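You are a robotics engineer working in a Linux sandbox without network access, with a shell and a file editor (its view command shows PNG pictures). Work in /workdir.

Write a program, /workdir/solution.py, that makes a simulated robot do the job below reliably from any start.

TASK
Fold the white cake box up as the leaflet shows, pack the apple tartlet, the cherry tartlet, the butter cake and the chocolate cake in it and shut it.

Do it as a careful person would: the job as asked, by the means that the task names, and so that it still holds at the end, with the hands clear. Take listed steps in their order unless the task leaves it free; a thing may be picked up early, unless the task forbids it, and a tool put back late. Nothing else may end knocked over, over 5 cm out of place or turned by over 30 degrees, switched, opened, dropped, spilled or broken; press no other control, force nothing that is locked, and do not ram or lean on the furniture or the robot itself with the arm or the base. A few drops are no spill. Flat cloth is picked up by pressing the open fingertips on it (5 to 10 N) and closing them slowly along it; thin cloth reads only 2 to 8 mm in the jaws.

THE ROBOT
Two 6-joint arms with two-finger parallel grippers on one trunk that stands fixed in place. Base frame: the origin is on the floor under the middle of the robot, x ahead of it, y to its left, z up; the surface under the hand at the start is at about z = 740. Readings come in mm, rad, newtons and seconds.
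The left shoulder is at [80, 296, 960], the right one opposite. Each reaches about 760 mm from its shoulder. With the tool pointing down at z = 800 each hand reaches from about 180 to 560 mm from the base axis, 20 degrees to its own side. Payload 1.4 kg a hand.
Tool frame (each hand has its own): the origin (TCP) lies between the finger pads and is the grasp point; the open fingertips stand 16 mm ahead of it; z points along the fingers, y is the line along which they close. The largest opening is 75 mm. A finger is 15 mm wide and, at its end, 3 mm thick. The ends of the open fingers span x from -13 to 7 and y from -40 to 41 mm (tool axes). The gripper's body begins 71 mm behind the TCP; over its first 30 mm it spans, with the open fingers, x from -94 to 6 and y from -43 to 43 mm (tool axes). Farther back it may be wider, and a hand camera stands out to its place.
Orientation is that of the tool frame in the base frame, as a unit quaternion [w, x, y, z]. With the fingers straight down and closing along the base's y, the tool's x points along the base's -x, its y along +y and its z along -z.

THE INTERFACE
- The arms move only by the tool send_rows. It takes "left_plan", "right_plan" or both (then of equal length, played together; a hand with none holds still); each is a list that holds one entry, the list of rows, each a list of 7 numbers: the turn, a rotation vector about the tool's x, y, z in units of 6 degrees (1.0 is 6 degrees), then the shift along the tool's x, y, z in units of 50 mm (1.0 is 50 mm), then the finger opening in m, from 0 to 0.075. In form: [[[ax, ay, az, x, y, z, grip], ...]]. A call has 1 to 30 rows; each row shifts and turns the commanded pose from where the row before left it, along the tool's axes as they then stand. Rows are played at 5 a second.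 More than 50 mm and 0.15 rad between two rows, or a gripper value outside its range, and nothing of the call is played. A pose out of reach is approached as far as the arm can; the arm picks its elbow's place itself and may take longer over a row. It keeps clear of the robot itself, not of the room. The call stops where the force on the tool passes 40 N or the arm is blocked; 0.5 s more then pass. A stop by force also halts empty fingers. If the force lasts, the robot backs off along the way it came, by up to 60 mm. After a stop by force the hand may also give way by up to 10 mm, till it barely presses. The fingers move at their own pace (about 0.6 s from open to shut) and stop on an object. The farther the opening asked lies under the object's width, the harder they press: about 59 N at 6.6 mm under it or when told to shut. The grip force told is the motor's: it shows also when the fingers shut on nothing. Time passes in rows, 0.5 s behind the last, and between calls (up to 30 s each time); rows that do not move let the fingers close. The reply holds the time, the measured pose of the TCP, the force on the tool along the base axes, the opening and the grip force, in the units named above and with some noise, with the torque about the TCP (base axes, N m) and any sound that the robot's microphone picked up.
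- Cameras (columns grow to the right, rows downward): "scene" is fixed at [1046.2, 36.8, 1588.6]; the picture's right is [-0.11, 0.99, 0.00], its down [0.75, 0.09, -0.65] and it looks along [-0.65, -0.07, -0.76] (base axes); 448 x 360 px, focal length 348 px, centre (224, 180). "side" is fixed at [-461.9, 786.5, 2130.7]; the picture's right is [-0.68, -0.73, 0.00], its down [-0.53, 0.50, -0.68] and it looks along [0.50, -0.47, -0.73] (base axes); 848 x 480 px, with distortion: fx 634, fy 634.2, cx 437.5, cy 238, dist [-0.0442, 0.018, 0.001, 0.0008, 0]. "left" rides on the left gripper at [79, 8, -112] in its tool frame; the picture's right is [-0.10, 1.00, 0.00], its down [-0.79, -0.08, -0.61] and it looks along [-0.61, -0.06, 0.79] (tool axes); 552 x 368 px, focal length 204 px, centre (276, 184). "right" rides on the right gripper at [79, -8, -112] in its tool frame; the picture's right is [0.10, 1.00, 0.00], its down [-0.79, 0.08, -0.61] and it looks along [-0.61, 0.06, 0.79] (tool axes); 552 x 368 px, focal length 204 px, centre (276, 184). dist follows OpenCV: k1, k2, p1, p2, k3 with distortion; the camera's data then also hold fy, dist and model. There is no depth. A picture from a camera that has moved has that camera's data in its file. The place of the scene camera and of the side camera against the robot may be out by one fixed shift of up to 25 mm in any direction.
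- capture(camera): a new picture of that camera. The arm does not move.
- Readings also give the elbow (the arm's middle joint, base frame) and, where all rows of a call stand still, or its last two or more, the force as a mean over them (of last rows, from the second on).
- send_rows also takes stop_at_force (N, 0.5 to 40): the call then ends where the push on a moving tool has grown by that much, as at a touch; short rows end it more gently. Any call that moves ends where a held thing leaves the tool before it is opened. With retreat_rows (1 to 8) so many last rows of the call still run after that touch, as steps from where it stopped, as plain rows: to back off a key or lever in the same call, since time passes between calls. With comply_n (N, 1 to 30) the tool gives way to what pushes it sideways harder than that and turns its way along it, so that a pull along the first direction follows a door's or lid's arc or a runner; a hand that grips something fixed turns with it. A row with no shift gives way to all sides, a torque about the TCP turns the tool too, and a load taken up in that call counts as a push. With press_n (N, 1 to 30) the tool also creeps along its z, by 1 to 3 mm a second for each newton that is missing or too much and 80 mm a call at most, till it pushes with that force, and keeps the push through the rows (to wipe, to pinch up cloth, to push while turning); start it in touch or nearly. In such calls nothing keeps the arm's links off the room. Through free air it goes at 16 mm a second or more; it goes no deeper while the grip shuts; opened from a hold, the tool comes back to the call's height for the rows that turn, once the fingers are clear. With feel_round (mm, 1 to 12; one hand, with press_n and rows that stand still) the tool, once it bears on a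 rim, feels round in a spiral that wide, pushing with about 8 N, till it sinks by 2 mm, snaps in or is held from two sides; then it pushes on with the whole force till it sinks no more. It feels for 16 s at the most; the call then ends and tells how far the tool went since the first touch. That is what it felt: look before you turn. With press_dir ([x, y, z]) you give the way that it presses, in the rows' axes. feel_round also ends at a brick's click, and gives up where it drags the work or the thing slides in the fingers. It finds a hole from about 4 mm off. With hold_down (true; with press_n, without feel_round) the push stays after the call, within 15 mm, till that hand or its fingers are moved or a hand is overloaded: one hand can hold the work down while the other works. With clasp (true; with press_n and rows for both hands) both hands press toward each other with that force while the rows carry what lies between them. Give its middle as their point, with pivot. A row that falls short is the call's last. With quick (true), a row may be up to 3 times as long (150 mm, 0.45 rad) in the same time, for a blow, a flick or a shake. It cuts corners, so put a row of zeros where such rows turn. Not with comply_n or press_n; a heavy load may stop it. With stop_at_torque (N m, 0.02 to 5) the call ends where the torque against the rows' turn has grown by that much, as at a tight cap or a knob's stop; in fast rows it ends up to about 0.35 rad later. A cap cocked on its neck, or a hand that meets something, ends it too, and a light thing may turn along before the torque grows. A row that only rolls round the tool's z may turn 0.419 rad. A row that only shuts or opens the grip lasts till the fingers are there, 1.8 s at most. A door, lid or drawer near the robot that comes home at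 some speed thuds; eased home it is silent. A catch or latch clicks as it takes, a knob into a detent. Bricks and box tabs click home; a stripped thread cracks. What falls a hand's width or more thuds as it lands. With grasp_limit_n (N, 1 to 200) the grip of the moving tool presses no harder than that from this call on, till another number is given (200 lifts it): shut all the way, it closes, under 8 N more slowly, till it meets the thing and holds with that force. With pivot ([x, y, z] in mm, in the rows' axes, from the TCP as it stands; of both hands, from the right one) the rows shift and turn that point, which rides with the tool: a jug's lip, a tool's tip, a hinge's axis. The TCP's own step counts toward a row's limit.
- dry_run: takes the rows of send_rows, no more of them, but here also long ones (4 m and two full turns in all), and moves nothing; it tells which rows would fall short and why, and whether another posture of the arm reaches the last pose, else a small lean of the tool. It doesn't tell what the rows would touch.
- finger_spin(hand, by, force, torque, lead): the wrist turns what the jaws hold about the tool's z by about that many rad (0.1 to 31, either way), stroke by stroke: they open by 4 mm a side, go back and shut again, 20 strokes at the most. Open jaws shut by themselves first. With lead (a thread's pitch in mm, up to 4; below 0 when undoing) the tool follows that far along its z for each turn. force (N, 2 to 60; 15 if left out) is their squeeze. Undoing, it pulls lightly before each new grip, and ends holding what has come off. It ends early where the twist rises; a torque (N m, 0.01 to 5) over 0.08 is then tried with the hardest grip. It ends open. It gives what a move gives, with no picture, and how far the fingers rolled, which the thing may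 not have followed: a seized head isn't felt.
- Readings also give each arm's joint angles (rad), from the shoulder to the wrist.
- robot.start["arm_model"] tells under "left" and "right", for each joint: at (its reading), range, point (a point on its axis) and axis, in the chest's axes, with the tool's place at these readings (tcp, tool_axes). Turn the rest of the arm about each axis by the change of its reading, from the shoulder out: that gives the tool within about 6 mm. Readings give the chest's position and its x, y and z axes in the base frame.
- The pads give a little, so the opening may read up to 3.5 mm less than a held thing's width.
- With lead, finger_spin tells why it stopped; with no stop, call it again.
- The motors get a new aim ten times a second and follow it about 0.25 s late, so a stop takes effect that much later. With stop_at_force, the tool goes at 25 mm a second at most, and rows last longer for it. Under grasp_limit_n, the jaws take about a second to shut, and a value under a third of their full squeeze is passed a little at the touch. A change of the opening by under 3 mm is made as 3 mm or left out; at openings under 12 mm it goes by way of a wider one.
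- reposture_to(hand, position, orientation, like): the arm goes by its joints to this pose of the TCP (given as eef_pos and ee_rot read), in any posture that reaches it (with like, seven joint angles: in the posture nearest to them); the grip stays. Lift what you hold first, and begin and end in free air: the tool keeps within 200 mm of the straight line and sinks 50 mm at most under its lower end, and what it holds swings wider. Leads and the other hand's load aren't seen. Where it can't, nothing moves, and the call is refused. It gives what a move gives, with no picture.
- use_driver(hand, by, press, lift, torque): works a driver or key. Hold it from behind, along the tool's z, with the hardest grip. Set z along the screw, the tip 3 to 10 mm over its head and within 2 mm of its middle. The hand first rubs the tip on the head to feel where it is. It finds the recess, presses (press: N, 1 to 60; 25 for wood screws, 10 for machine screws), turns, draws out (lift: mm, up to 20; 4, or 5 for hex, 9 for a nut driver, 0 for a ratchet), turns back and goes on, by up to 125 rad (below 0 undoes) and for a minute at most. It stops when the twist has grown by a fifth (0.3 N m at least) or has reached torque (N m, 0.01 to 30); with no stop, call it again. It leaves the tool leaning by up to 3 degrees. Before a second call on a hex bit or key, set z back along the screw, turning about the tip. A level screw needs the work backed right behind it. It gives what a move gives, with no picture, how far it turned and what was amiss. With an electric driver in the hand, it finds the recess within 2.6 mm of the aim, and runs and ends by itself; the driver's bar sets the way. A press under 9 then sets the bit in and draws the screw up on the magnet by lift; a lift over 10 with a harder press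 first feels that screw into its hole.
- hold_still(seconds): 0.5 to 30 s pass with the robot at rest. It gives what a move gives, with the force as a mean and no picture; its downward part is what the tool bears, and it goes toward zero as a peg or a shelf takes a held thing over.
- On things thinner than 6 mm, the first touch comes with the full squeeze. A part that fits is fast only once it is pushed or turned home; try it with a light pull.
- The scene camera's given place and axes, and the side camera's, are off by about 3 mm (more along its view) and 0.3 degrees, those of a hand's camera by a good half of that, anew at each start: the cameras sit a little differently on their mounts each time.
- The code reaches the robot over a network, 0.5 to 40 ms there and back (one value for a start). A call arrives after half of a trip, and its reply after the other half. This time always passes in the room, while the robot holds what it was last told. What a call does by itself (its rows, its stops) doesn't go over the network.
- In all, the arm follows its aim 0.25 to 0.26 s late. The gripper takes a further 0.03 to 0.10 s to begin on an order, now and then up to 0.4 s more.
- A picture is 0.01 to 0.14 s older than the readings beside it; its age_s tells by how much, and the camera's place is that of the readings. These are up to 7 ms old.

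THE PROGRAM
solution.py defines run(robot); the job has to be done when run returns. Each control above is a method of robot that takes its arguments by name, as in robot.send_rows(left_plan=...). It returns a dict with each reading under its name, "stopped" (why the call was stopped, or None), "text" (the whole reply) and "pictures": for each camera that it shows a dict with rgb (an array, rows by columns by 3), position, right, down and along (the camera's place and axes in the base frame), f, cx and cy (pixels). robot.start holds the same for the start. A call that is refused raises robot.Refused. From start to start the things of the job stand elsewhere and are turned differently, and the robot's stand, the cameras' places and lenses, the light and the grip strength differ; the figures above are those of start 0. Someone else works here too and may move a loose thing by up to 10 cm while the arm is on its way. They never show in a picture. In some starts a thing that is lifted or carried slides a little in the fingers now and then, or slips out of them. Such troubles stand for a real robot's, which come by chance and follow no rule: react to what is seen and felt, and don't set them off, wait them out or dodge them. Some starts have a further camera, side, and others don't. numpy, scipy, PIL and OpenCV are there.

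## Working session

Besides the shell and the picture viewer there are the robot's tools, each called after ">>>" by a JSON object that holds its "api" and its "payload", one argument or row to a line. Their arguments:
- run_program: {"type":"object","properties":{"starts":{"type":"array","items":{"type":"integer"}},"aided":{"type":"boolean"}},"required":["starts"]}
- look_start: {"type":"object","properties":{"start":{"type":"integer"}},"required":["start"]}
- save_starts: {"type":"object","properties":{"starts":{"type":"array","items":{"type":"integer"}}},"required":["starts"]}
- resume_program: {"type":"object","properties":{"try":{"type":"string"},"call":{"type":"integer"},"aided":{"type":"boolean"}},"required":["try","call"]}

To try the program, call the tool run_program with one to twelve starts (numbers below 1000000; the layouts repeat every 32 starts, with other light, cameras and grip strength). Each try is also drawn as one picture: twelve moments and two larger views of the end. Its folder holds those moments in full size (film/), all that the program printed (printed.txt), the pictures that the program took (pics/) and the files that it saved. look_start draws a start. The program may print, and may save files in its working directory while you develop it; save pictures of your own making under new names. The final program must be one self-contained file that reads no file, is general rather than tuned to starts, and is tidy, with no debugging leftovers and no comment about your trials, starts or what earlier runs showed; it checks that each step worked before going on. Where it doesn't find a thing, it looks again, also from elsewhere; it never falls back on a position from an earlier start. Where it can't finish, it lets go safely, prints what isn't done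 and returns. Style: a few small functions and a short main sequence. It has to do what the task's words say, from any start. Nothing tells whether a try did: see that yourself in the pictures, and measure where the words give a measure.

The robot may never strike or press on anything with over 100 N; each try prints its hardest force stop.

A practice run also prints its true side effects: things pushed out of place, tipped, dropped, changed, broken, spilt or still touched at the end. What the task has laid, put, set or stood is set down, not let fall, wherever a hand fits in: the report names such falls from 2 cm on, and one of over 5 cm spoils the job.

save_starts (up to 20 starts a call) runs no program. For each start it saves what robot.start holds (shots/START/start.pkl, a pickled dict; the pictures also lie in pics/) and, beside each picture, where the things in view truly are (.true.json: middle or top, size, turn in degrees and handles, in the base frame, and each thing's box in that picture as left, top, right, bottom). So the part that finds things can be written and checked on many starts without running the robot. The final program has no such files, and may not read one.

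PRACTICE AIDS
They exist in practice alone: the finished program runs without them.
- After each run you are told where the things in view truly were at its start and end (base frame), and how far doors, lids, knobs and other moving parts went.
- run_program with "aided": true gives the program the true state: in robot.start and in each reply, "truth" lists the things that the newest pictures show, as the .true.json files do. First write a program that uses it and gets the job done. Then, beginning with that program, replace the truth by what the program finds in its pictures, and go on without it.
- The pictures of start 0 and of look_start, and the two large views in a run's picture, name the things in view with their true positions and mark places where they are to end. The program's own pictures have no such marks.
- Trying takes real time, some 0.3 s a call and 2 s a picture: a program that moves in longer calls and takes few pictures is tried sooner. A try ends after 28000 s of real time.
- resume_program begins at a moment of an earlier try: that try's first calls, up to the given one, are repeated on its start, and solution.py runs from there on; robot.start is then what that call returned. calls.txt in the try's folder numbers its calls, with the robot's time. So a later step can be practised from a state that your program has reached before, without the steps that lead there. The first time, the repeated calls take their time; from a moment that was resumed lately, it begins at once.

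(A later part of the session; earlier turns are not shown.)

```bash
cd /workdir; cat src/f_find.py src/g_plan.py
```

```text
def viewing(rig, arm, target, distance, yaw):
    """Ways to look at a point from that far, with the hand turned by about yaw from the way to its base."""
    sight, scene = turn(Y, -14) @ Z, rig.scene()
    for lean, more, extra in itertools.product(range(0, 51, 10), (0, -20, 20), (0, 50, 100)):
        R = arm.leaning(target, lean, yaw + more)
        yield arm, lean / 5 + abs(more) / 10 + extra / 20, [(tool_at(target, R, HAND[0, :3] + (distance + extra) * sight), 75, scene)]


def face(rig, arm, target, distance, yaw=0):
    """Turn a hand's camera on a point of the table, if there is a way."""
    best = rig.ranked(viewing(rig, arm, np.r_[target[:2], TABLE], distance, yaw), rig.body(rig.other(arm)))
    if best:
        rig.travel(arm, best[0][1][2][0][0], 75)
    return bool(best)


def sight(rig, arm, loose, earlier):
    """A view of the whole box. If the box is not found, the hand looks from other places."""
    for shift, yaw in (((0, 0), 0), ((0, 0), 40), ((0, 160), -20), ((0, -160), 20), ((120, 0), -40)):
        view = face(rig, arm, rig.place[:2] + shift, 320, yaw) and rig.search(arm, loose, earlier)
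        if view:
            return view
    raise Trouble('the box is not to be seen')


def inspect(rig, *loose):
    """Measure panels from where they stand out best against the table, till the first of them is known well."""
    middle, options, views = apply(rig.box, [0, np.mean([np.mean(PANELS[name][3], 0)[1] for name in loose]) / 2, 0]), [], []
    for arm, x, y in itertools.product(rig.arms, (-90, 0, 90), (-90, 0, 90)):
        eye = rig.eyes[arm]
        for _, (_, _, ((T, *_),)) in rig.ranked(viewing(rig, arm, middle + (x, y, 0), 220, 0), least=5)[:1]:
            options.append((eye.telling(rig.box, rig.angles, loose, T @ eye.mount), arm, T))
    for _ in range(3):
        _, arm, T = max(options, key=lambda option: option[0])
        log('  inspect', arm.name, max(o[0] for o in options))
        rig.make_room(rig.other(arm))
        rig.travel(arm, T, 75)
        views += filter(None, [rig.search(arm, loose, views)])
        if views and rig.doubt[loose[0]] < 2.5:
            return
        options = [option for option in options if np.linalg.norm((option[2] - T)[:, 3]) > 110] or options
    raise Trouble(f'the {loose[0]} is not to be seen')


def chart(rig, views):
    """Map the table and what stands on it: that is wherever no view shows the table, but for the box. What is hidden now stays on the map."""
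    cells = lambda points: (points[:, :2] - GRID[0, 0, :2]) / CELL
    free = sum(view.at(grown(grown(view.table, -1), 1)) for view in views) > 0.5
    free |= grown(draw(free.shape, [[cells(rings[0])] for rings in faces(rig.box, rig.angles)]), 2)
    outlines = lambda mask: [np.float32(CELL * ring[:, 0] + GRID[0, 0, :2]) for ring in cv2.findContours(np.uint8(mask), cv2.RETR_EXTERNAL, cv2.CHAIN_APPROX_SIMPLE)[0]]
    first = rig.table is None
    if first:
        rig.table = cv2.convexHull(max(outlines(grown(free, -4)), key=cv2.contourArea))[:, 0]
    taken = draw(free.shape, [[cells(rig.table)]]) & ~free
    warm = sum(view.at(view.warm) for view in views) > 0.5
    before, rig.low = rig.low, []
    for ring in outlines(grown(grown(taken, -4), 4)):
        centre, size, yaw = cv2.minAreaRect(ring)
        if np.prod(size) < 5e4 and rig.inland(centre) > 30 and warm[draw(free.shape, [[cells(ring)]]) > 0].mean() > 0.2:
            rig.low.append(block(on_table(*centre, yaw), np.r_[size, 0] / -2 - (3, 3, 0), np.r_[size, 56] / 2 + (3, 3, 0)))
        elif first and np.prod(size) > 2e4:
            corners = cv2.approxPolyDP(ring, 12, True)[:, 0]
            walls = [block(on_table(*a, np.degrees(np.arctan2(*(b - a)[::-1]))), (0, -5, 0), (np.linalg.norm(b - a), 5, 300)) for a, b in zip(corners, np.roll(corners, -1, 0))]
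            rig.tall += [wall for wall in walls if room(np.array([[350, y, TABLE, 0] for y in (-150, 0, 150)]), wall) < 450]
    hidden = np.c_[GRID[grown(taken, -2)], np.zeros(grown(taken, -2).sum())][:, None] + [0, 0, 14, 0]
    rig.low += [low for low in before if np.sum((room(hidden, low) < 0) & (room(hidden, rig.low) > 0)) * CELL ** 2 > 1.5 * low[0, 4] * low[1, 4]]


def survey(rig, loose=()):
    """Find the box and chart the table. The first time, more views also teach how the arms differ from their readings."""
    rig.clear()
    views, loose = [], () if rig.table is None else loose
    for arm in rig.arms:
        views.append(sight(rig, arm, loose, views))
        beside = (470, -320 * SIGN[arm.name])
        for target, distance, yaw in [(rig.place, 220, 55), (rig.place, 220, -55)] * (rig.table is None) + [(beside, 340, 0)]:
            if face(rig, arm, target, distance, yaw):
                views.append(rig.snap(arm))
                rig.match(views[-1], rig.place, (0.5, 0.2), FAR if rig.table is None else NEAR)
        rig.park(arm)
        views.append(rig.snap(arm))
    chart(rig, views)
    rig.lost = False
    note_views(rig, views)


def spot_cakes(rig):
    """Look into the box and at the low things, if need be from more sides. Returns the cakes' tops: those on the left first, and there the lighter."""
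    found, places = [], [np.r_[rig.place[:2], TABLE + 21]] + [np.r_[-b[:, 3] @ b[:, :2], TABLE + 26] for b in rig.low]
    elsewhere = [np.array([x, y, TABLE + 26]) for y in (330, -330) for x in (350, 550)]
    for yaw, more in ((0, []), (60, elsewhere), (-60, [])):
        for place in places + more:
            arm = rig.arms[int(place[1] > 0)]
            rig.make_room(rig.other(arm))
            if face(rig, arm, place, 250, yaw):
                found += rig.snap(arm).cakes(place); note_cake(rig, rig.last, place)
        cakes = []
        for sure, green, top in sorted(found, key=lambda cake: -cake[0]):
            if sure > 0.43 and all(np.linalg.norm(top - other) > 42 for *_, other in cakes):
                cakes.append((top[1] < rig.place[1], -green, top))
        log('cakes seen', *[(round(float(f[0]), 2), f[2][:2].round()) for f in found])
        if len(cakes) >= 4:
            return [top for *_, top in sorted(cakes[:4], key=lambda cake: cake[:2])]
        places += [top for *_, top in cakes if cdist([top], places).min() > 70]
    raise Trouble('not all four cakes are to be seen')




STRADDLE = 34.0
KEEPS = 0.59  # The part of its greatest bend that a crease keeps.
DOUBLE = 'front', 'top', 'inner', 'right front ear', 'left front ear'


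def facing(normal, along, lean, flip):
    """A tool orientation that closes along normal and points along the other direction, leaned round normal."""
    y = flip * unit(normal)
    z = turn(unit(normal), lean) @ unit(along - y * (y @ along))
    return np.c_[np.cross(y, z), y, z]


def first(ranking):
    return ranking[0][1] if ranking else None


def steer(rig, arm, rows, **options):
    """Play rows of a pose and a push, both in the box's frame, and perhaps an opening."""
    poses, pushes, *widths = zip(*rows)
    rig.move(arm, [rig.box @ T for T in poses], *widths, push=np.array(pushes) @ rig.box[:3, :3].T, **options)


def pressing(rig, spots, force, option):
    """Ways for the other hand's shut fingers to hold the box down on the table at one of the spots, well away from what the option raises."""
    arm, blocks = rig.other(option[0]), np.unique(np.vstack([station[2][0] for station in option[2][::2]]), axis=0)
    wide, now = blocks.copy(), rig.scene()
    wide[np.abs(wide[:, 2, 2]) < 0.97, :, 4] += 7
    scene, places = (blocks, wide), apply(rig.box, np.c_[spots, np.full(len(spots), 3)])
    turns = [(lean, arm.leaning(places.mean(0), lean, yaw, way)) for lean, step in ((0, 45), (20, 45), (35, 45), (44, 15))
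             for way in (0, -35, 35, -75, 75)[:1 + lean] for yaw in range(-90, 91, step)]
    leans, poses = map(np.array, zip(*((lean, tool_at(place + 5 * abs(R[2, 0]) * Z, R)) for place in places for lean, R in turns)))
    for lean, T, able in zip(leans, poses, np.minimum(force, arm.strength(arm.joints(poses), -Z))):
        if able > 0.75 * force and rig.inland(apply(T, TIP)) > 8:
            yield arm, np.interp(lean, (0, 35, 44), (0, 1.75, 6)) + force - able, [(pose(45 * Z) @ T, 0, now), (pose(6 * Z) @ T, 0, scene, -able * Z)], inv(rig.box) @ T, able


def best_pair(rig, options, holds, least, misfit=lambda option, hold: 0):
    """The best option for one hand that leaves room for one of the holds of the other, and that hold."""
    best, top, known, swept = None, -np.inf, {}, {}
    for score, option in rig.ranked(options, least=least)[:16]:
        arm, own = option[0], rig.swept(option)
        if arm not in known:
            known[arm] = rig.ranked((hold for hold in holds(option) if hold[0] is not arm), least=least)
        for other, hold in known[arm]:
            bound, cost = min(score, other - option[1]) - misfit(option, hold), option[1] + hold[1] + misfit(option, hold)
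            if bound > top + 1:
                if id(hold) not in swept:
                    swept[id(hold)] = rig.swept(hold)
                balls, sent = swept[id(hold)]
                margin = apart(balls, own[0]) - 15
                if margin >= least and min(bound, margin - cost) > top and apart(sent, own[1]) > 18:
                    best, top = (option, hold), min(bound, margin - cost)
    return best


def let_go(rig):
    """Lift the hand that holds the box down."""
    arm, rig.holder = rig.holder, None
    if arm:
        rig.go(arm, arm.true(arm.aim))
        rig.go(arm, pose(45 * Z) @ arm.true(arm.aim))


def held_down(rig, what, ways, spots, force, wishes, states=(), crease=NO_PUSH):
    """Pick one of the ways to do a step, and let the other hand hold the box down at one of the spots.
    A push square to a crease would turn the box unless the hold is in line with it."""
    holds = functools.partial(pressing, rig, spots, force)
    misfit = lambda *pair: abs(np.subtract(*(apply(way[2][-1][0], TIP) for way in pair)) @ rig.box[:3, :3] @ crease) / 6
    option, (holder, _, _, G, force) = arrange(rig, what, lambda least: best_pair(rig, ways(), holds, least, misfit), wishes, states)
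    rig.make_room(option[0])
    rig.travel(holder, pose(45 * Z) @ rig.box @ G, 0)
    rig.look(holder)
    rig.holder = holder
    steer(rig, holder, [(pose(up * Z) @ G, NO_PUSH) for up in (35, 25, 16, 9, 4, 1, 0)] + [(G, -part * force * Z) for part in (0.1, 0.25, 0.45, 0.65, 0.85, 1)])
    return option


def pinching(rig, panel, spots, leans, states, now=None, width=STRADDLE):
    """Ways to pinch a panel and follow it through the states. Shutting the fingers twists it to the first of them."""
    now, words = now or rig.angles, panel.split()
    ahead, parts = abs(states[0].get(panel, 0) - now.get(panel, 0)), DOUBLE if panel == 'front' else [panel]
    mirror = [SIGN.get(words[0], 1), -1 if 'front' in words else 1, 1]
    picks = [states[k] for k in np.unique(np.linspace(0, len(states) - 1, 6).astype(int))]
    frames = [(panel_poses(rig.box, state)[panel], rig.scene(parts, **state)) for state in picks]
    now, scene = panel_poses(rig.box, now)[panel], rig.scene(parts, **now)
    square_on, width = np.cross(PANELS[panel][2], Z), width + 0.5 * ahead
    for spot, lean, flip in itertools.product(spots, leans, (1, -1)):
        spot = np.r_[spot, 0][:3] * mirror
        G = tool_at(spot, facing(Z, square_on, lean, flip))
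        T = tool_at(apply(now, spot), (frames[0][0] @ G)[:3, :3])
        stations = [(backed(T, by), width, scene) for by in (45, 0)] + [(P @ G, 3, scene) for P, scene in frames]
        for arm in rig.arms:
            yield arm, ahead / 8, stations, panel, G, states


def pinch(rig, grasp, look=True):
    """Come up to a panel, look where it is, and shut the fingers on it."""
    arm, _, stations, panel, G, states = grasp
    rig.travel(arm, *stations[0][:2])
    if look:
        rig.look(arm)
    spot = apply(panel_poses(rig.box, rig.angles)[panel] @ G, TIP)
    twisted = {**rig.angles, panel: max(rig.angles.get(panel, 0), states[0].get(panel, 0))}
    end = panel_poses(rig.box, twisted)[panel] @ G
    T = tool_at(spot, end[:3, :3])
    shut = line(T, end, 6)
    rig.move(arm, line(arm.true(arm.aim), backed(T, 35)) + line(backed(T, 35), T, 8))
    rig.move(arm, shut + shut[-1:] * 3, np.r_[np.linspace(arm.grip, 14, len(shut)), 0, 0, 0]); peek(rig, 'pinched', arm)
    if arm.width < 1:
        raise Trouble(f'missed the {panel}')
    rig.angles, arm.bite = twisted, inv(panel_poses(rig.box, twisted)[panel]) @ arm.true()


def follow(rig, grasp, *stops, push=NO_PUSH, helper=None):
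    """Take the pinched panel through the stops. A push given as a number is square to the lid."""
    states = sweep(rig.angles, *stops)
    frames = [panel_poses(rig.box, state) for state in states]
    push = np.array([push * F['lid'][:3, 2] for F in frames]) if np.isscalar(push) else push
    rig.together({way[0]: ([F[way[3]] @ way[4] for F in frames], None, force) for way, force in ((grasp, push), (helper, -0.5 * push - 2 * Z)) if way})
    rig.angles = states[-1]


def carried(rig, grasp):
    """Update the box's place and pitch from where the hand that pinches it has got to."""
    arm, _, _, panel, _, _ = grasp
    poses = panel_poses(rig.box, rig.angles)
    floor = arm.true() @ inv(arm.bite) @ inv(poses[panel]) @ poses['floor']
    yaw = np.degrees(np.arctan2(floor[1, 0], floor[0, 0]))
    rig.place = np.r_[(apply(floor, -74 * Y) + turn(Z, yaw) @ (74 * Y))[:2], rig.place[2] + wrap(yaw - rig.place[2])]
    pitched = {'pitch': np.degrees(np.arcsin(floor[2, 1]))} if rig.angles.get('pitch') else {}
    rig.angles = {name: a for name, a in rig.angles.items() if name not in MOVES} | pitched


def release(rig, arm, width=STRADDLE, **options):
    T = arm.true(arm.aim)
    rig.move(arm, [T] * 2 + line(T, backed(T, 45)), width, **options)


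PLACES = np.array(list(itertools.product(range(280, 561, 20), range(-200, 201, 25), range(-180, 180, 10))), float)


def stretched(places):
    """Places (x, y, yaw) as points that lie as far apart as the box has to move between them."""
    x, y, yaw = np.transpose(places)
    return np.c_[x, y, 130 * np.cos(np.radians(yaw)), 130 * np.sin(np.radians(yaw))]


def contour(state):
    """Points along the rims of all panels, as balls in the box's frame."""
    points = np.vstack([apply(T, RIMS[name][0][::3]) for name, T in panel_poses(np.eye(4), state).items()])
    return np.c_[points, np.zeros(len(points))]


def free(rig, places, least):
    """At which places the blank lies well on the table and clear of the things round it. Near its own place it may be as close to them as now."""
    balls, things, places = contour(rig.angles), [*STAND, *rig.tall, *rig.low], np.r_[[rig.place], places]
    gaps = np.array([min(room(moved(on_table(*place), balls), things), rig.inland(place) - 45) for place in places])
    return (gaps > np.minimum(least, gaps[0] - 2 + 0.1 * cdist(stretched(places), stretched(places[:1]))[:, 0]))[1:]


def handles(rig):
    return [side for side in SIDES if rig.angles.get(side, 0) > 60]


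def way_to(rig, wishes, good):
    """A chain of free places back to the box's own from one that is good, if there is one near those wished for or their mirror images."""
    places = PLACES if handles(rig) else np.unique(PLACES * (1, 1, 0), axis=0) + (0, 0, rig.place[2])
    places = np.r_[[rig.place], places[free(rig, places, 12)]]
    points, wishes = stretched(places), stretched(wishes + [(x, -y, -180 - yaw) for x, y, yaw in wishes])
    far, before = dijkstra(KDTree(points).sparse_distance_matrix(KDTree(points), 42), indices=0, return_predecessors=True)
    order = np.argsort(0.15 * far + cdist(points, wishes, 'seuclidean', V=(1, 3, 1, 1)).min(1))
    try:
        for k in [k for k in order if 0 < far[k] < np.inf][:400]:
            rig.place = places[k]
            if good():
                return places[list(itertools.takewhile(bool, itertools.accumulate(before, lambda k, _: before[k], initial=k)))]
    finally:
        rig.place = places[0]
    return []


def shifted(rig, place):
    dx, dy = (inv(rig.box) @ on_table(*place))[:2, 3]
    return {'dx': dx, 'dy': dy, 'spin': wrap(place[2] - rig.place[2])}


def dragging(rig, states):
    """Ways to take a side along through the states and to let it go."""
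    for side in handles(rig):
        for arm, cost, stations, *rest in pinching(rig, side, [(116, y) for y in (-35, 0, 35)], range(-40, 41, 10), states):
            yield arm, cost, stations + [(backed(stations[-1][0], 35), *stations[-1][1:])], *rest


def drag(rig, grasp, goal):
    pinch(rig, grasp)
    follow(rig, grasp, shifted(rig, goal))
    carried(rig, grasp)
    release(rig, grasp[0])
    rig.look(grasp[0], (4, 2)); peek(rig, 'moved', grasp[0])


def sliding(rig, states):
    """Ways for the open fingertips to lie on the middle of the flat blank while it goes through the states."""
    ends, scene = [apply(panel_poses(rig.box, state)['floor'], [0, 40, SKIN]) for state in (states[0], states[-1])], rig.scene(PANELS)
    for arm, lean, yaw in itertools.product(rig.arms, (0, 10, 20, 30, 40), (0, -30, 30)):
        R = arm.leaning(ends[0], lean, yaw, yaw)
        yield arm, lean / 10, [(tool_at(end + (up + 5 * abs(R[2, 0])) * Z, R), 70, scene) for end in ends for up in (45, 0)]


def slide(rig, option, goal):
    arm, _, ((above, *_), (start, *_), (away, *_), (end, *_)) = option
    rig.travel(arm, above, 70)
    rig.look(arm)
    rig.go(arm, start, step=7)
    rig.move(arm, [start] * 4, push=np.outer((3, 6, 10, 14), -Z))
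    rig.go(arm, end, push=5 * unit((end - start)[:3, 3]) - 14 * Z, step=5); peek(rig, 'slid', arm)
    rig.go(arm, end)
    rig.go(arm, away)
    rig.place = goal
    sight(rig, arm, (), [])


def shift(rig, chain):
    """Move the box straight to the first place of the chain that it can be brought to. Returns the places before that."""
    ways, move = (dragging, drag) if handles(rig) else (sliding, slide)
    for n, goal in enumerate(chain):
        states = sweep(rig.angles, shifted(rig, goal))
        between = np.linspace(rig.place, np.r_[goal[:2], rig.place[2] + states[-1]['spin']], len(states))
        if (n + 1 == len(chain) or free(rig, between, 6).all()) and (way := first(rig.ranked(ways(rig, states)))):
            log('plan move', rig.place.round(), goal)
            rig.make_room(rig.other(way[0]))
            move(rig, way, goal)
            return chain[:n]
    raise Trouble('no way to move the box')


def arrange(rig, what, plan, wishes, states=()):
    """The plan for a step, after moving the box if there is none where it is now, or no room for the states that it goes through.
    A plan is asked for with the least margin that it must have."""
    swept = np.vstack([NO_LOAD] + [contour({**rig.angles, **state}) for state in states[::3]])
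    roomy = lambda least: room(moved(rig.box, swept[swept[:, 2] > 20]), [*STAND, *rig.tall]) > 10 + 2 * least
    for now, there in ((0, 2), (-2, 4), (-3, 0), (-4, -2), (-6, -2)):
        if found := roomy(now) and plan(now):
            log('plan', what, *[(o[0].name, round(o[1], 1)) for o in ([found] if isinstance(found[0], Arm) else found) if len(o) > 3])
            return found
        chain = way_to(rig, wishes, lambda: roomy(there) and plan(there))
        while len(chain):
            chain = shift(rig, chain)
    raise Trouble(f'no way to {what}')
```

```bash
cd /workdir; cat src/i_pack.py src/j_shut.py src/k_main.py; cat dev/main.py; cat tools/b2.sh tools/r.sh
```

```text
BERTHS = [(-35, 31, 21), (35, 31, 21), (-35, -28, 21), (35, -28, 21)]
CAKE = np.array([(17 * np.cos(a), 17 * np.sin(a), -9) for a in np.radians(range(0, 360, 60))])


def packed(rig):
    """The tops of the cakes that are in the box, in its frame, and of those still to be set. Till all are in, one that is off its berth has to move first."""
    tops = np.array(spot_cakes(rig))
    local = apply(inv(rig.box), tops)
    inside = np.all(np.abs(local[:, :2]) < (78, 62), 1)
    done = inside if inside.all() else cdist(local, BERTHS).min(1) < 16
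    return list(local[done]), [*tops[inside & ~done], *tops[~inside]]


def cake_blocks(tops):
    return [block(on_table(*top[:2], yaw), (-24, -14, 0), (24, 14, top[2] - TABLE)) for top in tops for yaw in (0, 60, 120)]


def gripping(arm, top, lean, width, scene, press=0):
    """Ways for the fingers to stand on either side of a cake, leaned that much about the line along which they close."""
    for yaw in range(-105, 106, 15):
        T = tool_at(top - (15 - lean / 12) * Z, arm.leaning(top, lean, yaw, yaw), TIP + (lean / 4.5 - 5) * X)
        yield arm, abs(yaw) / 40, [(pose(up * Z) @ T, width, scene, -press * (up == 0) * Z) for up in (TABLE + 78 - top[2], 25, 0)], top


def packing(rig, inside, outside, least):
    """For each cake outside: what stands round it, the way to take it, and the way to set it in the box with the same lean."""
    inside, scene, boards, plans = [apply(rig.box, top) for top in inside], rig.scene(['floor']), rig.low, []
    for k, top in enumerate(outside):
        rig.low, ways = cake_blocks(inside + outside[k + 1:]), []
        berths = [berth for berth in apply(rig.box, BERTHS) if all(np.linalg.norm((berth - other)[:2]) > 42 for other in inside)]
        for arm, lean in itertools.product(rig.arms, (0, 10, 20, 28, 35, 42)):
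            for score, take in rig.ranked(gripping(arm, top, lean, 75, scene, 10))[:1]:
                sets = ((arm, cost + n / 2, *rest) for n, berth in enumerate(berths) for _, cost, *rest in gripping(arm, berth, lean, 60, scene))
                ways += [(min(score, 12) + 2 * other - lean / 10, take, put) for other, put in rig.ranked(sets, least=least)[:1]]
        if ways:
            plans.append((rig.low, *max(ways, key=lambda way: way[0])[1:]))
            inside.append(plans[-1][2][3])
    rig.low = boards
    return len(plans) == len(outside) and plans


def cake_near(view, top):
    seen = min((seen for *_, seen in view.cakes(top)), key=lambda seen: np.linalg.norm(seen - top), default=top + 99); log('  cake off', seen - top)
    if np.linalg.norm(seen - top) > 28:
        raise Trouble('a cake is not where it was')
    return seen


def take(rig, option):
    """Come over a cake, look where it is, feel how high it stands, grip it lightly and lift it."""
    arm, _, ((above, *_), _, (T, *_)), top = option
    rig.make_room(rig.other(arm))
    rig.travel(arm, above, 75)
    rig.go(arm, pose(32 * Z) @ T, step=10)
    view = rig.snap(arm); note_cake(rig, view, top)
    seen, presses = cake_near(view, top), np.r_[np.zeros(9), 2, 4, 6, 7, 7]
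    rig.move(arm, [pose(seen - top + up * Z) @ T for up in (32, 32, 32, 26, 20, 14, 9, 5, 1, -2, -3, -3, -3, -3)], push=np.outer(presses, -Z))
    fingers = arm.balls(arm.q, arm.width)[0]
    seen = cake_near(view, np.r_[seen[:2], np.min(fingers[:, 2] - fingers[:, 3]) + CAKE_HEIGHT]); log('  felt top', seen[2] - top[2])
    T = pose(seen - top + Z) @ T
    rig.move(arm, [pose(up * Z) @ T for up in (0, 2, 4, 2, 0, 0)]); peek(rig, 'round', arm)
    rig.move(arm, [T] * 4, 42, grasp_limit_n=4); peek(rig, 'gripped', arm)
    if rig.reply[arm.name + '_grip_force'] < 1.3 or arm.width > 58:
        raise Trouble('missed a cake')
    arm.load, arm.source = np.c_[apply(inv(T), seen + CAKE), np.full(len(CAKE), 9)], T
    rig.go(arm, pose((seen - top) * (1, 1, 0)) @ above, step=8); peek(rig, 'lifted', arm)


def carry(rig, arm, T):
    """Take a cake straight across if that way is free."""
    way = arm.joints(np.array(line(arm.true(arm.aim), T, 20)))
    if rig.margin(arm, way, arm.width, rig.scene(), rig.body(rig.other(arm))).min() > 0:
        rig.go(arm, T, step=20)
    else:
        rig.travel(arm, T)


def set_down(rig, arm, T):
    rig.move(arm, [pose(up * Z) @ T for up in (54, 47, 40, 33, 26, 19, 12, 7, 3, 1, 0, -1)]); peek(rig, 'set', arm)
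    arm.load = NO_LOAD
    rig.move(arm, [T] * 3 + line(T, pose(60 * Z) @ T, 8), 60, grasp_limit_n=200); peek(rig, 'left', arm)


def pack(rig, _):
    """Set each cake that is still outside on a free part of the box's floor, and count them again."""
    inside, outside = packed(rig)
    plans = arrange(rig, 'pack the cakes', lambda least: packing(rig, inside, outside, least), [(390, 0, -75), (400, 0, -15)])
    box, boards = rig.box, rig.low
    for rig.low, grasp, (arm, _, stations, berth) in plans:
        log('plan pack', arm.name, grasp[3].round(), apply(inv(box), berth).round(), 'lean', np.degrees(np.arccos(-stations[0][0][2, 2])))
        take(rig, grasp)
        carry(rig, arm, rig.box @ inv(box) @ stations[0][0])
        rig.look(arm); peek(rig, 'over', arm)
        set_down(rig, arm, rig.box @ inv(box) @ stations[-1][0]); log('   cakes', true_cakes(rig))
    rig.low = boards
    rig.angles['cakes'] = len(packed(rig)[0])


LID = 'back', 'lid', 'flap', 'right wing', 'left wing', 'right back ear', 'left back ear'
BEAK = turn(X, 45) @ np.c_[Y, X, -Z]
CUP, POKE = 50, 26  # How far from their creases the lid and the flap are pushed.
FED = {'back': 87, 'lid': 66, 'flap': 102}, {'lid': 83}


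def cupping(state, lean, flip, spare=0):
    """The open hand with one fingertip on the lid and, once that is well over, the other behind the back wall: pose, opening, lever."""
    F = panel_poses(np.eye(4), state)['lid']
    over, angle = np.interp(state['back'] + state['lid'], (95, 130), (0, 1)), np.radians(max(state['lid'], 55))
    lever, span = 118 + over * (CUP - 118), (CUP * np.sin(angle) + 2, CUP * np.cos(angle) + 15)
    R = turn(X, -np.degrees(np.arctan2(span[1], span[0] + over * spare))) @ facing(Y, -Z, lean, flip)
    width = min(np.hypot(*span) + spare, 75)
    return tool_at(apply(F, [0, 120.7 + lever, -SKIN - 5 * abs(R[2, 0])]), R, TIP - flip * width / 2 * Y), width, lever


def shutting(rig, lids, flaps):
    """Ways to bring the lid over and down."""
    states = lids + flaps[::3]
    scenes = {k: rig.scene(LID, **states[k]) for k in np.linspace(0, len(states) - 1, 8).astype(int)}
    for arm, lean, flip in itertools.product(rig.arms, (0, -12, 12, -24, 24), (1, -1)):
        stations = [(*cupping(states[k], lean, flip, 28 * (k < len(lids)))[:2], scenes[k]) for k in scenes]
        stations = [(pose([0, 30, up]) @ stations[0][0], *stations[0][1:]) for up in (45, 0)] + stations
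        yield arm, abs(lean) / 3, [(rig.box @ T, *rest) for T, *rest in stations], (lean, flip)


def poking(state, rest):
    """The shut fingers, set steeper than they rest, with their foremost corner against the flap."""
    F = panel_poses(np.eye(4), state)['flap']
    return tool_at(apply(F, [0, 259 + POKE, -SKIN]), rest[:3, :3] @ turn(Y, -20), [6, 0, 16])


def tucking(rig, lids, flaps):
    """Ways for the shut fingers to lie on the front wall while the lid comes over, and then to push the flap in."""
    scenes = [rig.scene(DOUBLE, **state) for state in lids[::5]]
    for arm, swivel in itertools.product(rig.arms, (0, 10, -10, 20, -20)):
        T = tool_at([0, -70.5, 48], turn(Z, swivel) @ BEAK, [-10, 0, 10])
        stations = [(pose([0, -20, 40]) @ T, scenes[0])] + [(pose(6 * Z) @ T, scene) for scene in scenes]
        stations += [(pose([0, -20, 45]) @ poking(flaps[0], T), scenes[-1])]
        stations += [(poking(state, T), rig.scene(('lid', 'flap', *DOUBLE), **state)) for state in flaps[::5]]
        yield arm, abs(swivel) / 4, [(rig.box @ T, 0, scene) for T, scene in stations], T


def bring_over(rig, arm, style, lids):
    """Push the back wall up and the lid over, with as much force as the fingertip turns out to need, and set the other behind the wall."""
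    start, more = cupping(lids[0], *style, 28)[0], 0
    steer(rig, arm, [(pose([0, y, z]) @ start, NO_PUSH, 75) for y, z in ((30, 30), (30, 15), (30, 0), (20, 0), (10, 0))])
    for part in [*np.array_split(lids, 4), lids[-1:]]:
        rows = []
        for state in part:
            T, width, lever = cupping(state, *style, 28)
            normal = panel_poses(np.eye(4), state)['lid'][:3, 2]
            moment = 200 * min(1, 0.2 + (state['back'] + state['lid'] - lids[0]['back'] - lids[0]['lid']) / 40)
            rows.append((T, (moment / (lever + 47 * (state['back'] < 90)) + more) * normal, width))
        steer(rig, arm, rows)
        more = np.clip(more + 0.6 * arm.lag(rig.box[:3, :3] @ normal), -2, 3); log('   more', more)
    peek(rig, 'over', arm)
    steer(rig, arm, [(T, rows[-1][1], width) for T, width, _ in (cupping(state, *style, spare) for spare in (20, 13, 8, 4, 0, 0))])
    rig.angles = state; peek(rig, 'cupped', arm)


def rim_height(rig, arm):
    """Look how the lid stands, and tell how high its front edge is."""
    if not rig.search(arm, ['lid', 'flap'], []):
        raise Trouble('the lid is not to be seen')
    return apply(panel_poses(np.eye(4), rig.angles)['lid'], 259 * Y)[2]


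def feed_in(rig, arm, style, helper, rest):
    """One hand pushes the flap in while the other lowers the lid, till the flap is behind the front wall."""
    sent = rig.angles['lid']
    rig.travel(helper, rig.box @ pose([0, -20, 45]) @ poking(rig.angles, rest))
    rim_height(rig, helper)
    seen, B, more = rig.angles, rig.box[:3, :3], np.zeros(3)
    ahead, states = np.clip(sent - seen['lid'], -6, 6), sweep(seen, *FED, step=3)
    steer(rig, helper, [(pose([0, -by, 2.5 * by]) @ poking(seen, rest), NO_PUSH) for by in (14, 10, 7, 4, 2)]); peek(rig, 'touch', helper)

    def rows(state, fade=1, off=0):
        frames = panel_poses(np.eye(4), state)
        poke = 175 / POKE * (state['flap'] - seen['flap']) / (max(105, seen['flap'] / KEEPS) - seen['flap']) * frames['flap'][:3, 2] + more
        push = np.interp(state['flap'] + state['lid'], (0, 156, 174), (2, 2, 5.5)) * frames['lid'][:3, 2]
        T, width, _ = cupping({'back': 90, 'lid': state['back'] + state['lid'] - 90 + ahead}, *style)
        return ((rig.box @ T, width, B @ [0, min(push[1], -0.7 * fade * poke[1]), push[2]]),
                (rig.box @ pose([0, -off, 0]) @ poking(state, rest), 0, fade * B @ poke))

    def play(steps):
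        rig.together({hand: tuple(zip(*column)) for hand, column in zip((arm, helper), zip(*steps))})

    for n, part in enumerate(np.array_split(states, 7) + [states[-1:] * 2] * 4):
        play([rows(state) for state in part])
        rig.angles = part[-1]; peek(rig, f'flap {more}', helper)
        if n >= 6 and rim_height(rig, helper) < 79:
            break
        more += [0, *(0.5 * helper.lag(B @ way) for way in (Y, Z))] if n < 6 else [0, 0.7, -0.7]
    else:
        raise Trouble('the flap does not go in')
    play([rows(states[-1], fade, off) for fade, off in ((0.6, 0), (0.3, 2), (0, 5), (0, 12), (0, 20), (0, 30))]); peek(rig, 'out', helper)


def shut(rig, _):
    """Bring the lid over while the box is held by its front wall, feed the flap in and press the lid home."""
    lids = sweep({'lid': 0, **rig.angles}, {'back': 90, 'lid': max(8, rig.angles.get('lid', 0))}, {'lid': 58}, step=4)
    flaps = sweep(lids[-1], *FED, step=3)
    plan = lambda least: best_pair(rig, shutting(rig, lids, flaps), lambda _: tucking(rig, lids, flaps), least)
    (arm, _, stations, style), (helper, _, posts, rest) = arrange(rig, 'shut the lid', plan, [(390, 0, 0), (460, 0, 0)])
    rig.make_room(arm)
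    rig.travel(helper, *posts[0][:2])
    rig.look(helper)
    steer(rig, helper, [(pose(up * Z) @ rest, NO_PUSH) for up in (30, 20, 12, 6, 2)] + [(rest, -force * Z) for force in (2, 5, 8, 10)]); peek(rig, 'holding', helper)
    rig.travel(arm, *stations[0][:2])
    bring_over(rig, arm, style, lids)
    steer(rig, helper, [(rest, -5 * Z)] + [(pose([0, y, z]) @ rest, NO_PUSH) for y, z in ((0, 0), (0, 5), (-15, 8), (-30, 8), (-45, 8))])
    feed_in(rig, arm, style, helper, rest)
    T = pose([0, 16, 2]) @ rest
    rig.go(helper, rig.box @ pose([0, -45, 45]) @ T)
    steer(rig, helper, [(pose([0, y, z]) @ T, -force * Z) for y, z, force in (
        (-20, 45, 0), (0, 45, 0), (0, 35, 0), (0, 26, 1), (0, 18, 3), (0, 10, 4), (0, 4, 5), (0, 0, 7), (0, 0, 12))]); peek(rig, 'home', helper)
    rig.go(arm, backed(arm.true(arm.aim), 50), 75)
    rig.wait(8)
    steer(rig, helper, [(pose(z * Z) @ T, -force * Z) for z, force in ((0, 8), (0, 4), (0, 0), (5, 0), (15, 0), (30, 0), (50, 0))]); peek(rig, 'shut', helper)
    rig.angles.update(back=88, lid=93, flap=86)
    survey(rig, LID[:3])


RAISED, UPRIGHT = 5.5, 76
# The steps in the leaflet's order: what to do, to which part, and how far that part has got when it is done.
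STEPS = [*((pry, side, RAISED) for side in SIDES), *((bend, side, UPRIGHT) for side in SIDES),
         *((tuck, f'{hand} {end} ear', UPRIGHT) for hand in SIGN for end in ('front', 'back')),
         (tip_forward, 'front', 12), (close_front, 'tabs', 2),
         *((pry, wing, RAISED) for wing in WINGS), *((bend, wing, UPRIGHT) for wing in WINGS),
         (fold_flap, 'flap', 20), (pack, 'cakes', 4), (shut, 'lid', 172)]
LOOSE = {**{side: [side, *ears] for side, ears in CHILDREN.items()}, 'tabs': CHAIN, 'flap': LID[:3], 'cakes': (), 'lid': LID[:3]}


def withdraw(rig):
    """Let go of everything without harm; a cake goes back where it came from."""
    for arm in sorted(rig.arms, key=lambda arm: arm is rig.holder):
        with contextlib.suppress(Trouble):
            if len(arm.load):
                carry(rig, arm, pose(54 * Z) @ arm.source)
                set_down(rig, arm, arm.source)
            elif arm.true()[2, 3] < TABLE + 170:
                release(rig, arm, min(75, arm.width + 24), grasp_limit_n=200)
    rig.holder, rig.lost, rig.angles = None, True, {name: a for name, a in rig.angles.items() if name not in MOVES}


def undone(rig, step):
    _, part, enough = step
    return rig.angles.get(part, 0) + rig.angles.get('back', 0) * (part == 'lid') < enough


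def achieve(rig, step):
    """Try a step till it has worked, and tell whether it has. After trouble everything is looked at afresh,
    and an earlier step on the same panels that turns out to be undone is done again first."""
    before = STEPS[:STEPS.index(step)]
    loose, others = (list(LOOSE.get(part, [part])) for _, part, _ in (step, *(before or [step])[-1:]))
    for rig.tries in range(7):
        try:
            if rig.lost:
                survey(rig, loose + [name for name in others if rig.tries > 2 and name not in loose])
            if undone(rig, step):
                action, part, _ = next((first for first in before if first[1] in loose and undone(rig, first)), step)
                log('STEP', action.__name__, part, rig.reply.get('t', '')); save(rig, f'{rig.robot.calls:03d}')
                action(rig, part)
            if not undone(rig, step):
                return True
            log('TROUBLE', 'only', rig.angles.get(step[1], 0))
        except Trouble as trouble:
            log('TROUBLE', trouble)
            withdraw(rig)
    return False


def work(rig, steps):
    left = list(itertools.dropwhile(lambda step: achieve(rig, step), steps))
    with contextlib.suppress(Trouble):
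        rig.clear()
    for action, part, _ in left:
        print('Not done:', action.__name__.replace('_', ' '), part)


def run(robot):
    work(Rig(robot), STEPS)
def run(robot):
    work(Rig(Count(robot)), STEPS)
#!/bin/bash
cd /workdir; cat src/[a-k]_*.py src/dbg.py "$@" > solution.py; python3 -c "import solution"
#!/bin/bash
# r.sh 046_start20/17 "[('shut','lid')]"
cd /workdir; echo "RESUME, ONLY = '$1', ${2:-None}" > /tmp/res.py; tools/b2.sh /tmp/res.py dev/r.py; grep "SAVED $(basename $1) " runs/$(dirname $1)/log.txt
```

```bash
cd /workdir; cat tools/lever.py; python3 tools/lever.py 059; cat src/dbg.py; cat dev/r.py
```

```text
import sys, glob, re, pickle
sys.path.insert(0, '/workdir')
from solution import *
for d in sorted(g for n in sys.argv[1:] for g in glob.glob(f'/workdir/runs/{n}_*')):
    L = open(d + '/log.txt').read().splitlines()
    ks = [k for k, l in enumerate(L) if ' touch off' in l]
    if not ks: continue
    k = ks[0]
    look = next(l for l in L[k::-1] if 'look' in l)
    seen = {'back': 90, 'lid': float(re.search(r'lid:(-?\d+)', look)[1]) if 'lid:' in look else None, 'flap': float(re.search(r'fla:(-?\d+)', look)[1]) if 'fla:' in look else None}
    def tr(l):
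        a = dict((n, float(v)) for n, v in re.findall(r'(\w+)=(-?[\d.]+)', l))
        return {'back': a.get('bac', 90), 'lid': a.get('lid', 0), 'flap': a.get('fla', np.nan)}, np.array([float(v) for v in re.search(r'\| \[([^\]]*)\]', l)[1].split()])
    t0, b0 = tr(L[k])
    for n in seen:
        if seen[n] is None: seen[n] = round(t0[n])
    states = sweep(seen, *FED, step=3)
    out = []
    for part, l in zip(np.array_split(states, 7), [l for l in L[k:] if ' flap [' in l]):
        off = np.array([float(v) for v in re.search(r'off \[([^\]]*)\]', l)[1].split()])
        t, b = tr(l)
        P = apply(panel_poses(np.eye(4), part[-1])['flap'], [0, 259 + POKE, -SKIN]) + off
        P[1] -= (turn(Z, -b0[3]) @ np.r_[b[:2] - b0[:2], 0])[1]
        q = apply(inv(panel_poses(np.eye(4), t)['flap']), P)
        out.append(f"{q[1]-259:3.0f}/{q[2]+SKIN:2.0f} f{t['flap']:3.0f} d{t['back']+t['lid']-part[-1]['back']-part[-1]['lid']:2.0f}")
    print(d.split('/')[-1].replace('start', '').ljust(8), f"{seen['lid']:.0f}", ' |'.join(out[:6]))
059_1021 58  30/ 2 f 67 d-0 | 29/ 2 f 74 d 0 | 27/ 2 f 89 d-0 | 22/ 2 f101 d 1 | 20/ 3 f109 d 1 | 19/ 2 f112 d 2
059_1054 61  29/ 7 f 63 d-2 | 29/ 6 f 74 d-2 | 29/ 6 f 85 d-2 | 30/ 7 f 96 d-2 | 16/ 7 f 97 d 2 | 24/ 8 f 90 d-1
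059_1092 55  28/ 3 f 63 d-0 | 25/ 2 f 76 d 1 | 26/ 2 f 88 d 1 | 24/ 2 f102 d 1 | 21/ 2 f114 d 1 | 27/ 0 f124 d-0
059_1127 52  19/ 1 f 61 d 3 | 19/ 2 f 72 d 3 | 19/ 2 f 82 d 3 | 17/ 2 f 94 d 4 | 10/ 2 f 95 d 5 |-17/12 f 60 d10
059_416  56  30/-1 f 73 d 0 | 29/-1 f 86 d 0 | 23/-2 f 97 d 2 | 17/-2 f 97 d 3 | 18/-1 f112 d 3 | 21/-1 f121 d 2
059_494  55  23/-0 f 68 d 2 | 24/ 0 f 75 d 2 | 25/ 1 f 90 d 1 | 22/ 1 f101 d 2 | 16/ 1 f105 d 4 | 14/ 1 f106 d 4
059_663  60  24/ 5 f 65 d-1 | 24/ 4 f 72 d 0 | 23/ 4 f 80 d 1 | 22/ 4 f 90 d 2 | 17/ 4 f 98 d 3 | 18/ 3 f104 d 3
059_885  56  24/ 1 f 63 d-0 | 24/ 2 f 73 d 1 | 24/ 2 f 85 d 1 | 21/ 2 f 95 d 2 | 10/ 3 f 93 d 5 |  3/ 3 f 72 d 4
059_901  59  27/ 4 f 63 d-1 | 27/ 3 f 73 d-0 | 27/ 3 f 82 d-0 | 27/ 3 f 94 d-0 | 18/ 3 f 97 d 3 | 10/ 4 f 92 d 4
059_943  59  31/ 3 f 68 d-1 | 30/ 2 f 76 d-0 | 29/ 1 f 88 d-1 | 26/ 1 f102 d-1 | 24/ 1 f115 d-0 | 23/ 2 f121 d-0
059_987  57  28/ 5 f 63 d-1 | 27/ 4 f 73 d-0 | 28/ 4 f 87 d-0 | 23/ 3 f100 d 0 | 22/ 3 f105 d 1 | 25/ 2 f114 d 0
import pickle
np.set_printoptions(precision=1, suppress=True, linewidth=190)
def log(*a):
    print(*[round(float(v), 1) if isinstance(v, (float, np.floating)) else v for v in a], file=open('log.txt', 'a'))
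NAMES = {'front wall': 'front', 'wall top': 'top', 'inner wall': 'inner', 'back wall': 'back', 'lid flap': 'flap', 'right lid wing': 'right wing', 'left lid wing': 'left wing'}
def true_angles(tr):
    return {NAMES.get(t['name'][15:], t['name'][15:]): t['now'] for t in tr or [] if 'now' in t}
def true_box(tr):
    for t in tr or []:
        if t['name'] == 'white cake box': return np.array([*t['centre'], t['yaw'], t['tilt']])
def short(k): return ''.join(w[0] for w in k.split()) + ('' if ' ' in k else k[1:3])
def brief(a):
    return ' '.join(short(k) + f'={v:.1f}' for k, v in sorted(a.items()) if abs(v) > 1.6)
def record(rig, view, C, S, free, fit):
    n = rig.robot.calls
    pickle.dump(dict(pic=view.pic, C=C, S=S, free=free, angles=dict(rig.angles), truth=rig.truth, place=rig.place.copy(), pose=view.pose), open(f'look{n:03d}.pkl', 'wb'))
    ta = true_angles(rig.truth)
    log(f'  look{n}', *getattr(view, 'stats', ()), *((fit[0], ' '.join(f"{short(k)}:{fit[2][k]:.0f}~{fit[3][k]:.0f}/{ta.get(k, 0):.0f}" for k in free if free[k] > 2.4 or abs(fit[2][k] - ta.get(k, fit[2][k])) > 4), 'BELIED' * int(view.belies(nudge(C, fit[0]), fit[2]))) if fit else ['none']))
def truth_now(rig, cam):
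    rig.truth = rig.robot.capture(camera=cam).get('truth')
def peek(rig, tag, arm, cam=None):
    truth_now(rig, cam or arm.name); B = inv(rig.box)
    a, c = apply(B @ arm.true(), TIP), apply(B @ arm.true(arm.aim), TIP)
    log(f' {rig.robot.calls}', tag, 'off', a - c, np.degrees(rotvec((B @ arm.true())[:3, :3] @ (B @ arm.true(arm.aim))[:3, :3].T)), 'F', B[:3, :3] @ arm.force, 'w', arm.width, rig.reply[arm.name + '_grip_force'], 'oF', B[:3, :3] @ rig.other(arm).force,
        '|', true_box(rig.truth), brief(true_angles(rig.truth)), *rig.robot.heard); rig.robot.heard.clear()
def save(rig, name):
    d = {k: v for k, v in rig.__dict__.items() if k not in ('robot', 'reply', 'view', 'last', 'eyes')}
    d['arms'] = [a.__dict__ for a in rig.arms]; d['holder'] = rig.holder and rig.holder.name
    d['calls'] = rig.robot.calls
    pickle.dump(d, open(name + '.pkl', 'wb'))
    log('SAVED', name, 'at call', rig.robot.calls)
class Count:
    def __init__(self, robot, n=0):
        self.r, self.calls, self.start, self.Refused = robot, n, robot.start, robot.Refused
        self.heard = []
    def __getattr__(self, k):
        def f(**kw):
            self.calls += 1
            r = getattr(self.r, k)(**kw)
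            self.heard += [f'{key}={v}' for key, v in r.items() if not key.startswith(('left', 'right', 'chest')) and key not in ('t', 'text', 'pictures', 'truth', 'stops so far', 'stopped') and v and not key.startswith('stopped')]
            return r
        return f
def load(robot, f):
    d = pickle.load(open('/workdir/runs/' + f + '.pkl', 'rb'))
    rig = Rig.__new__(Rig)
    rig.__dict__.update(d)
    rig.robot = robot and Count(robot, d['calls'])
    rig.arms = []
    for a in d['arms']:
        arm = Arm.__new__(Arm); arm.load = NO_LOAD; arm.__dict__.update(a); rig.arms.append(arm)
    rig.holder = {a.name: a for a in rig.arms}.get(d['holder'])
    rig.__dict__.setdefault('tall', []); rig.__dict__.setdefault('low', list(d.get('things', {}).values())); rig.__dict__.setdefault('table', None)
    for k, v in dict(doubt={}, tries=0, lost=False).items(): rig.__dict__.setdefault(k, v)
    start = pickle.load(open('/workdir/shots/0/start.pkl', 'rb')); rig.eyes = {}
    for arm in rig.arms:
        arm.__dict__.setdefault('beyond', arm.aim); rig.eyes[arm] = rig.view(Arm(start, arm.name), start)
    rig.reply = robot and robot.start; rig.__dict__.setdefault('force', 0)
    return rig
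def true_things(rig, start):
    import json, glob
    th = {t['name']: t for f in glob.glob(f'/workdir/shots/{start % 32}/pics/*.true.json') for t in json.load(open(f))['things']}
    rig.place = np.array([*th['white cake box']['centre'][:2], th['white cake box']['yaw']])
    for pair in (('apple tartlet', 'cherry tartlet'), ('butter cake', 'chocolate cake')):
        a, b = (np.array(th[n]['centre'][:2]) for n in pair)
        rig.low.append(block(on_table(*(a + b) / 2, np.degrees(np.arctan2(*(b - a)[::-1]))), (-88, -48, 0), (88, 48, 28)))
def cheat(rig, cam='scene'):
    truth_now(rig, cam); a = true_angles(rig.truth); rig.angles.update(a); log('  cheat', true_box(rig.truth), brief(a))

def begin(robot):
    """A rig placed by the true positions of the layout that the start's truth matches."""
    import json, glob
    rig = Rig(Count(robot))
    tb = true_box(robot.start['truth'])
    def dist(n):
        for f in glob.glob(f'/workdir/shots/{n}/pics/*.true.json'):
            b = true_box(json.load(open(f))['things'])
            if b is not None: return np.abs(b - tb).sum()
    rig.layout = min(range(32), key=dist)
    true_things(rig, rig.layout)
    return rig
def why(rig, option, others=()):
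    arm, out = option[0], {}
    for i, (T, width, scene, *_) in enumerate(option[2]):
        q = arm.joints(T); fingers, hand, links, hull = arm.balls(q, width, T); body = np.r_[hand, links]; things = [*STAND, *rig.tall, *rig.low]
        sl = np.degrees(np.r_[np.minimum(q - arm.range[:, 0], arm.range[:, 1] - q), q[2] - 0.45])
        parts = {f'J{sl.argmin() + 1}': 2.5 * sl.min(), 'body-things': room(body, [TOP, *things]) - 5, 'body-box': room(body, scene[0]) - 5, 'fing-things': room(fingers, things) - 3, 'fing-box': 4 * room(fingers, scene[1]),
                 'fing-table': 4 * (min(fingers[:, 2] - fingers[:, 3]) - TABLE + 7), 'self': apart(body[:len(HAND)], body[len(HAND) + 4:]) + 10, 'stand': room(hull, STAND) - 10}
        if len(others): parts.update({'other': apart(hull, others) - 15})
        for k, v in parts.items():
            if v < out.get(k, (20,))[0]: out[k] = round(v), i
    return out
def whynot(rig, options, others=(), n=6):
    rows = [(o, why(rig, o, others)) for o in options]
    rows.sort(key=lambda r: -min([v[0] for v in r[1].values()], default=20))
    for o, w in rows[:n]: print(o[0].name, round(o[1], 1), w)
    return [r[0] for r in rows]
def note_views(rig, views):
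    pickle.dump(dict(views=[(v.pic, v.pose) for v in views], place=rig.place, angles=rig.angles), open(f'views{rig.robot.calls:03d}.pkl', 'wb'))
    log('survey', rig.place, true_box(rig.truth), 'low', len(rig.low), 'tall', len(rig.tall))
def true_cakes(rig):
    B = inv(on_table(*true_box(rig.truth)[[0, 1, 3]])) if true_box(rig.truth) is not None else np.eye(4)
    return [(t['name'][:4], apply(B, t['centre']).round(), t.get('tilt')) for t in rig.truth or [] if t['name'].endswith(('tartlet', 'cake'))]
def note_cake(rig, view, top):
    pickle.dump(dict(pic=view.pic, pose=view.pose, truth=rig.truth, top=top), open(f'cake{rig.robot.calls:03d}.pkl', 'wb'))

def harmless(f):
    def g(*a, **k):
        try: return f(*a, **k)
        except Exception as e: log('DEBUG ERROR', f.__name__, repr(e))
    return g
record, peek, save, note_views, true_cakes, note_cake = map(harmless, (record, peek, save, note_views, true_cakes, note_cake))
def run(robot):
    rig = load(robot, RESUME)
    if isinstance(ONLY, list):
        for action, part in ONLY:
            log('STEP', action, part); globals()[action](rig, part); save(rig, action)
    else:
        work(rig, STEPS[ONLY or 0:])
```

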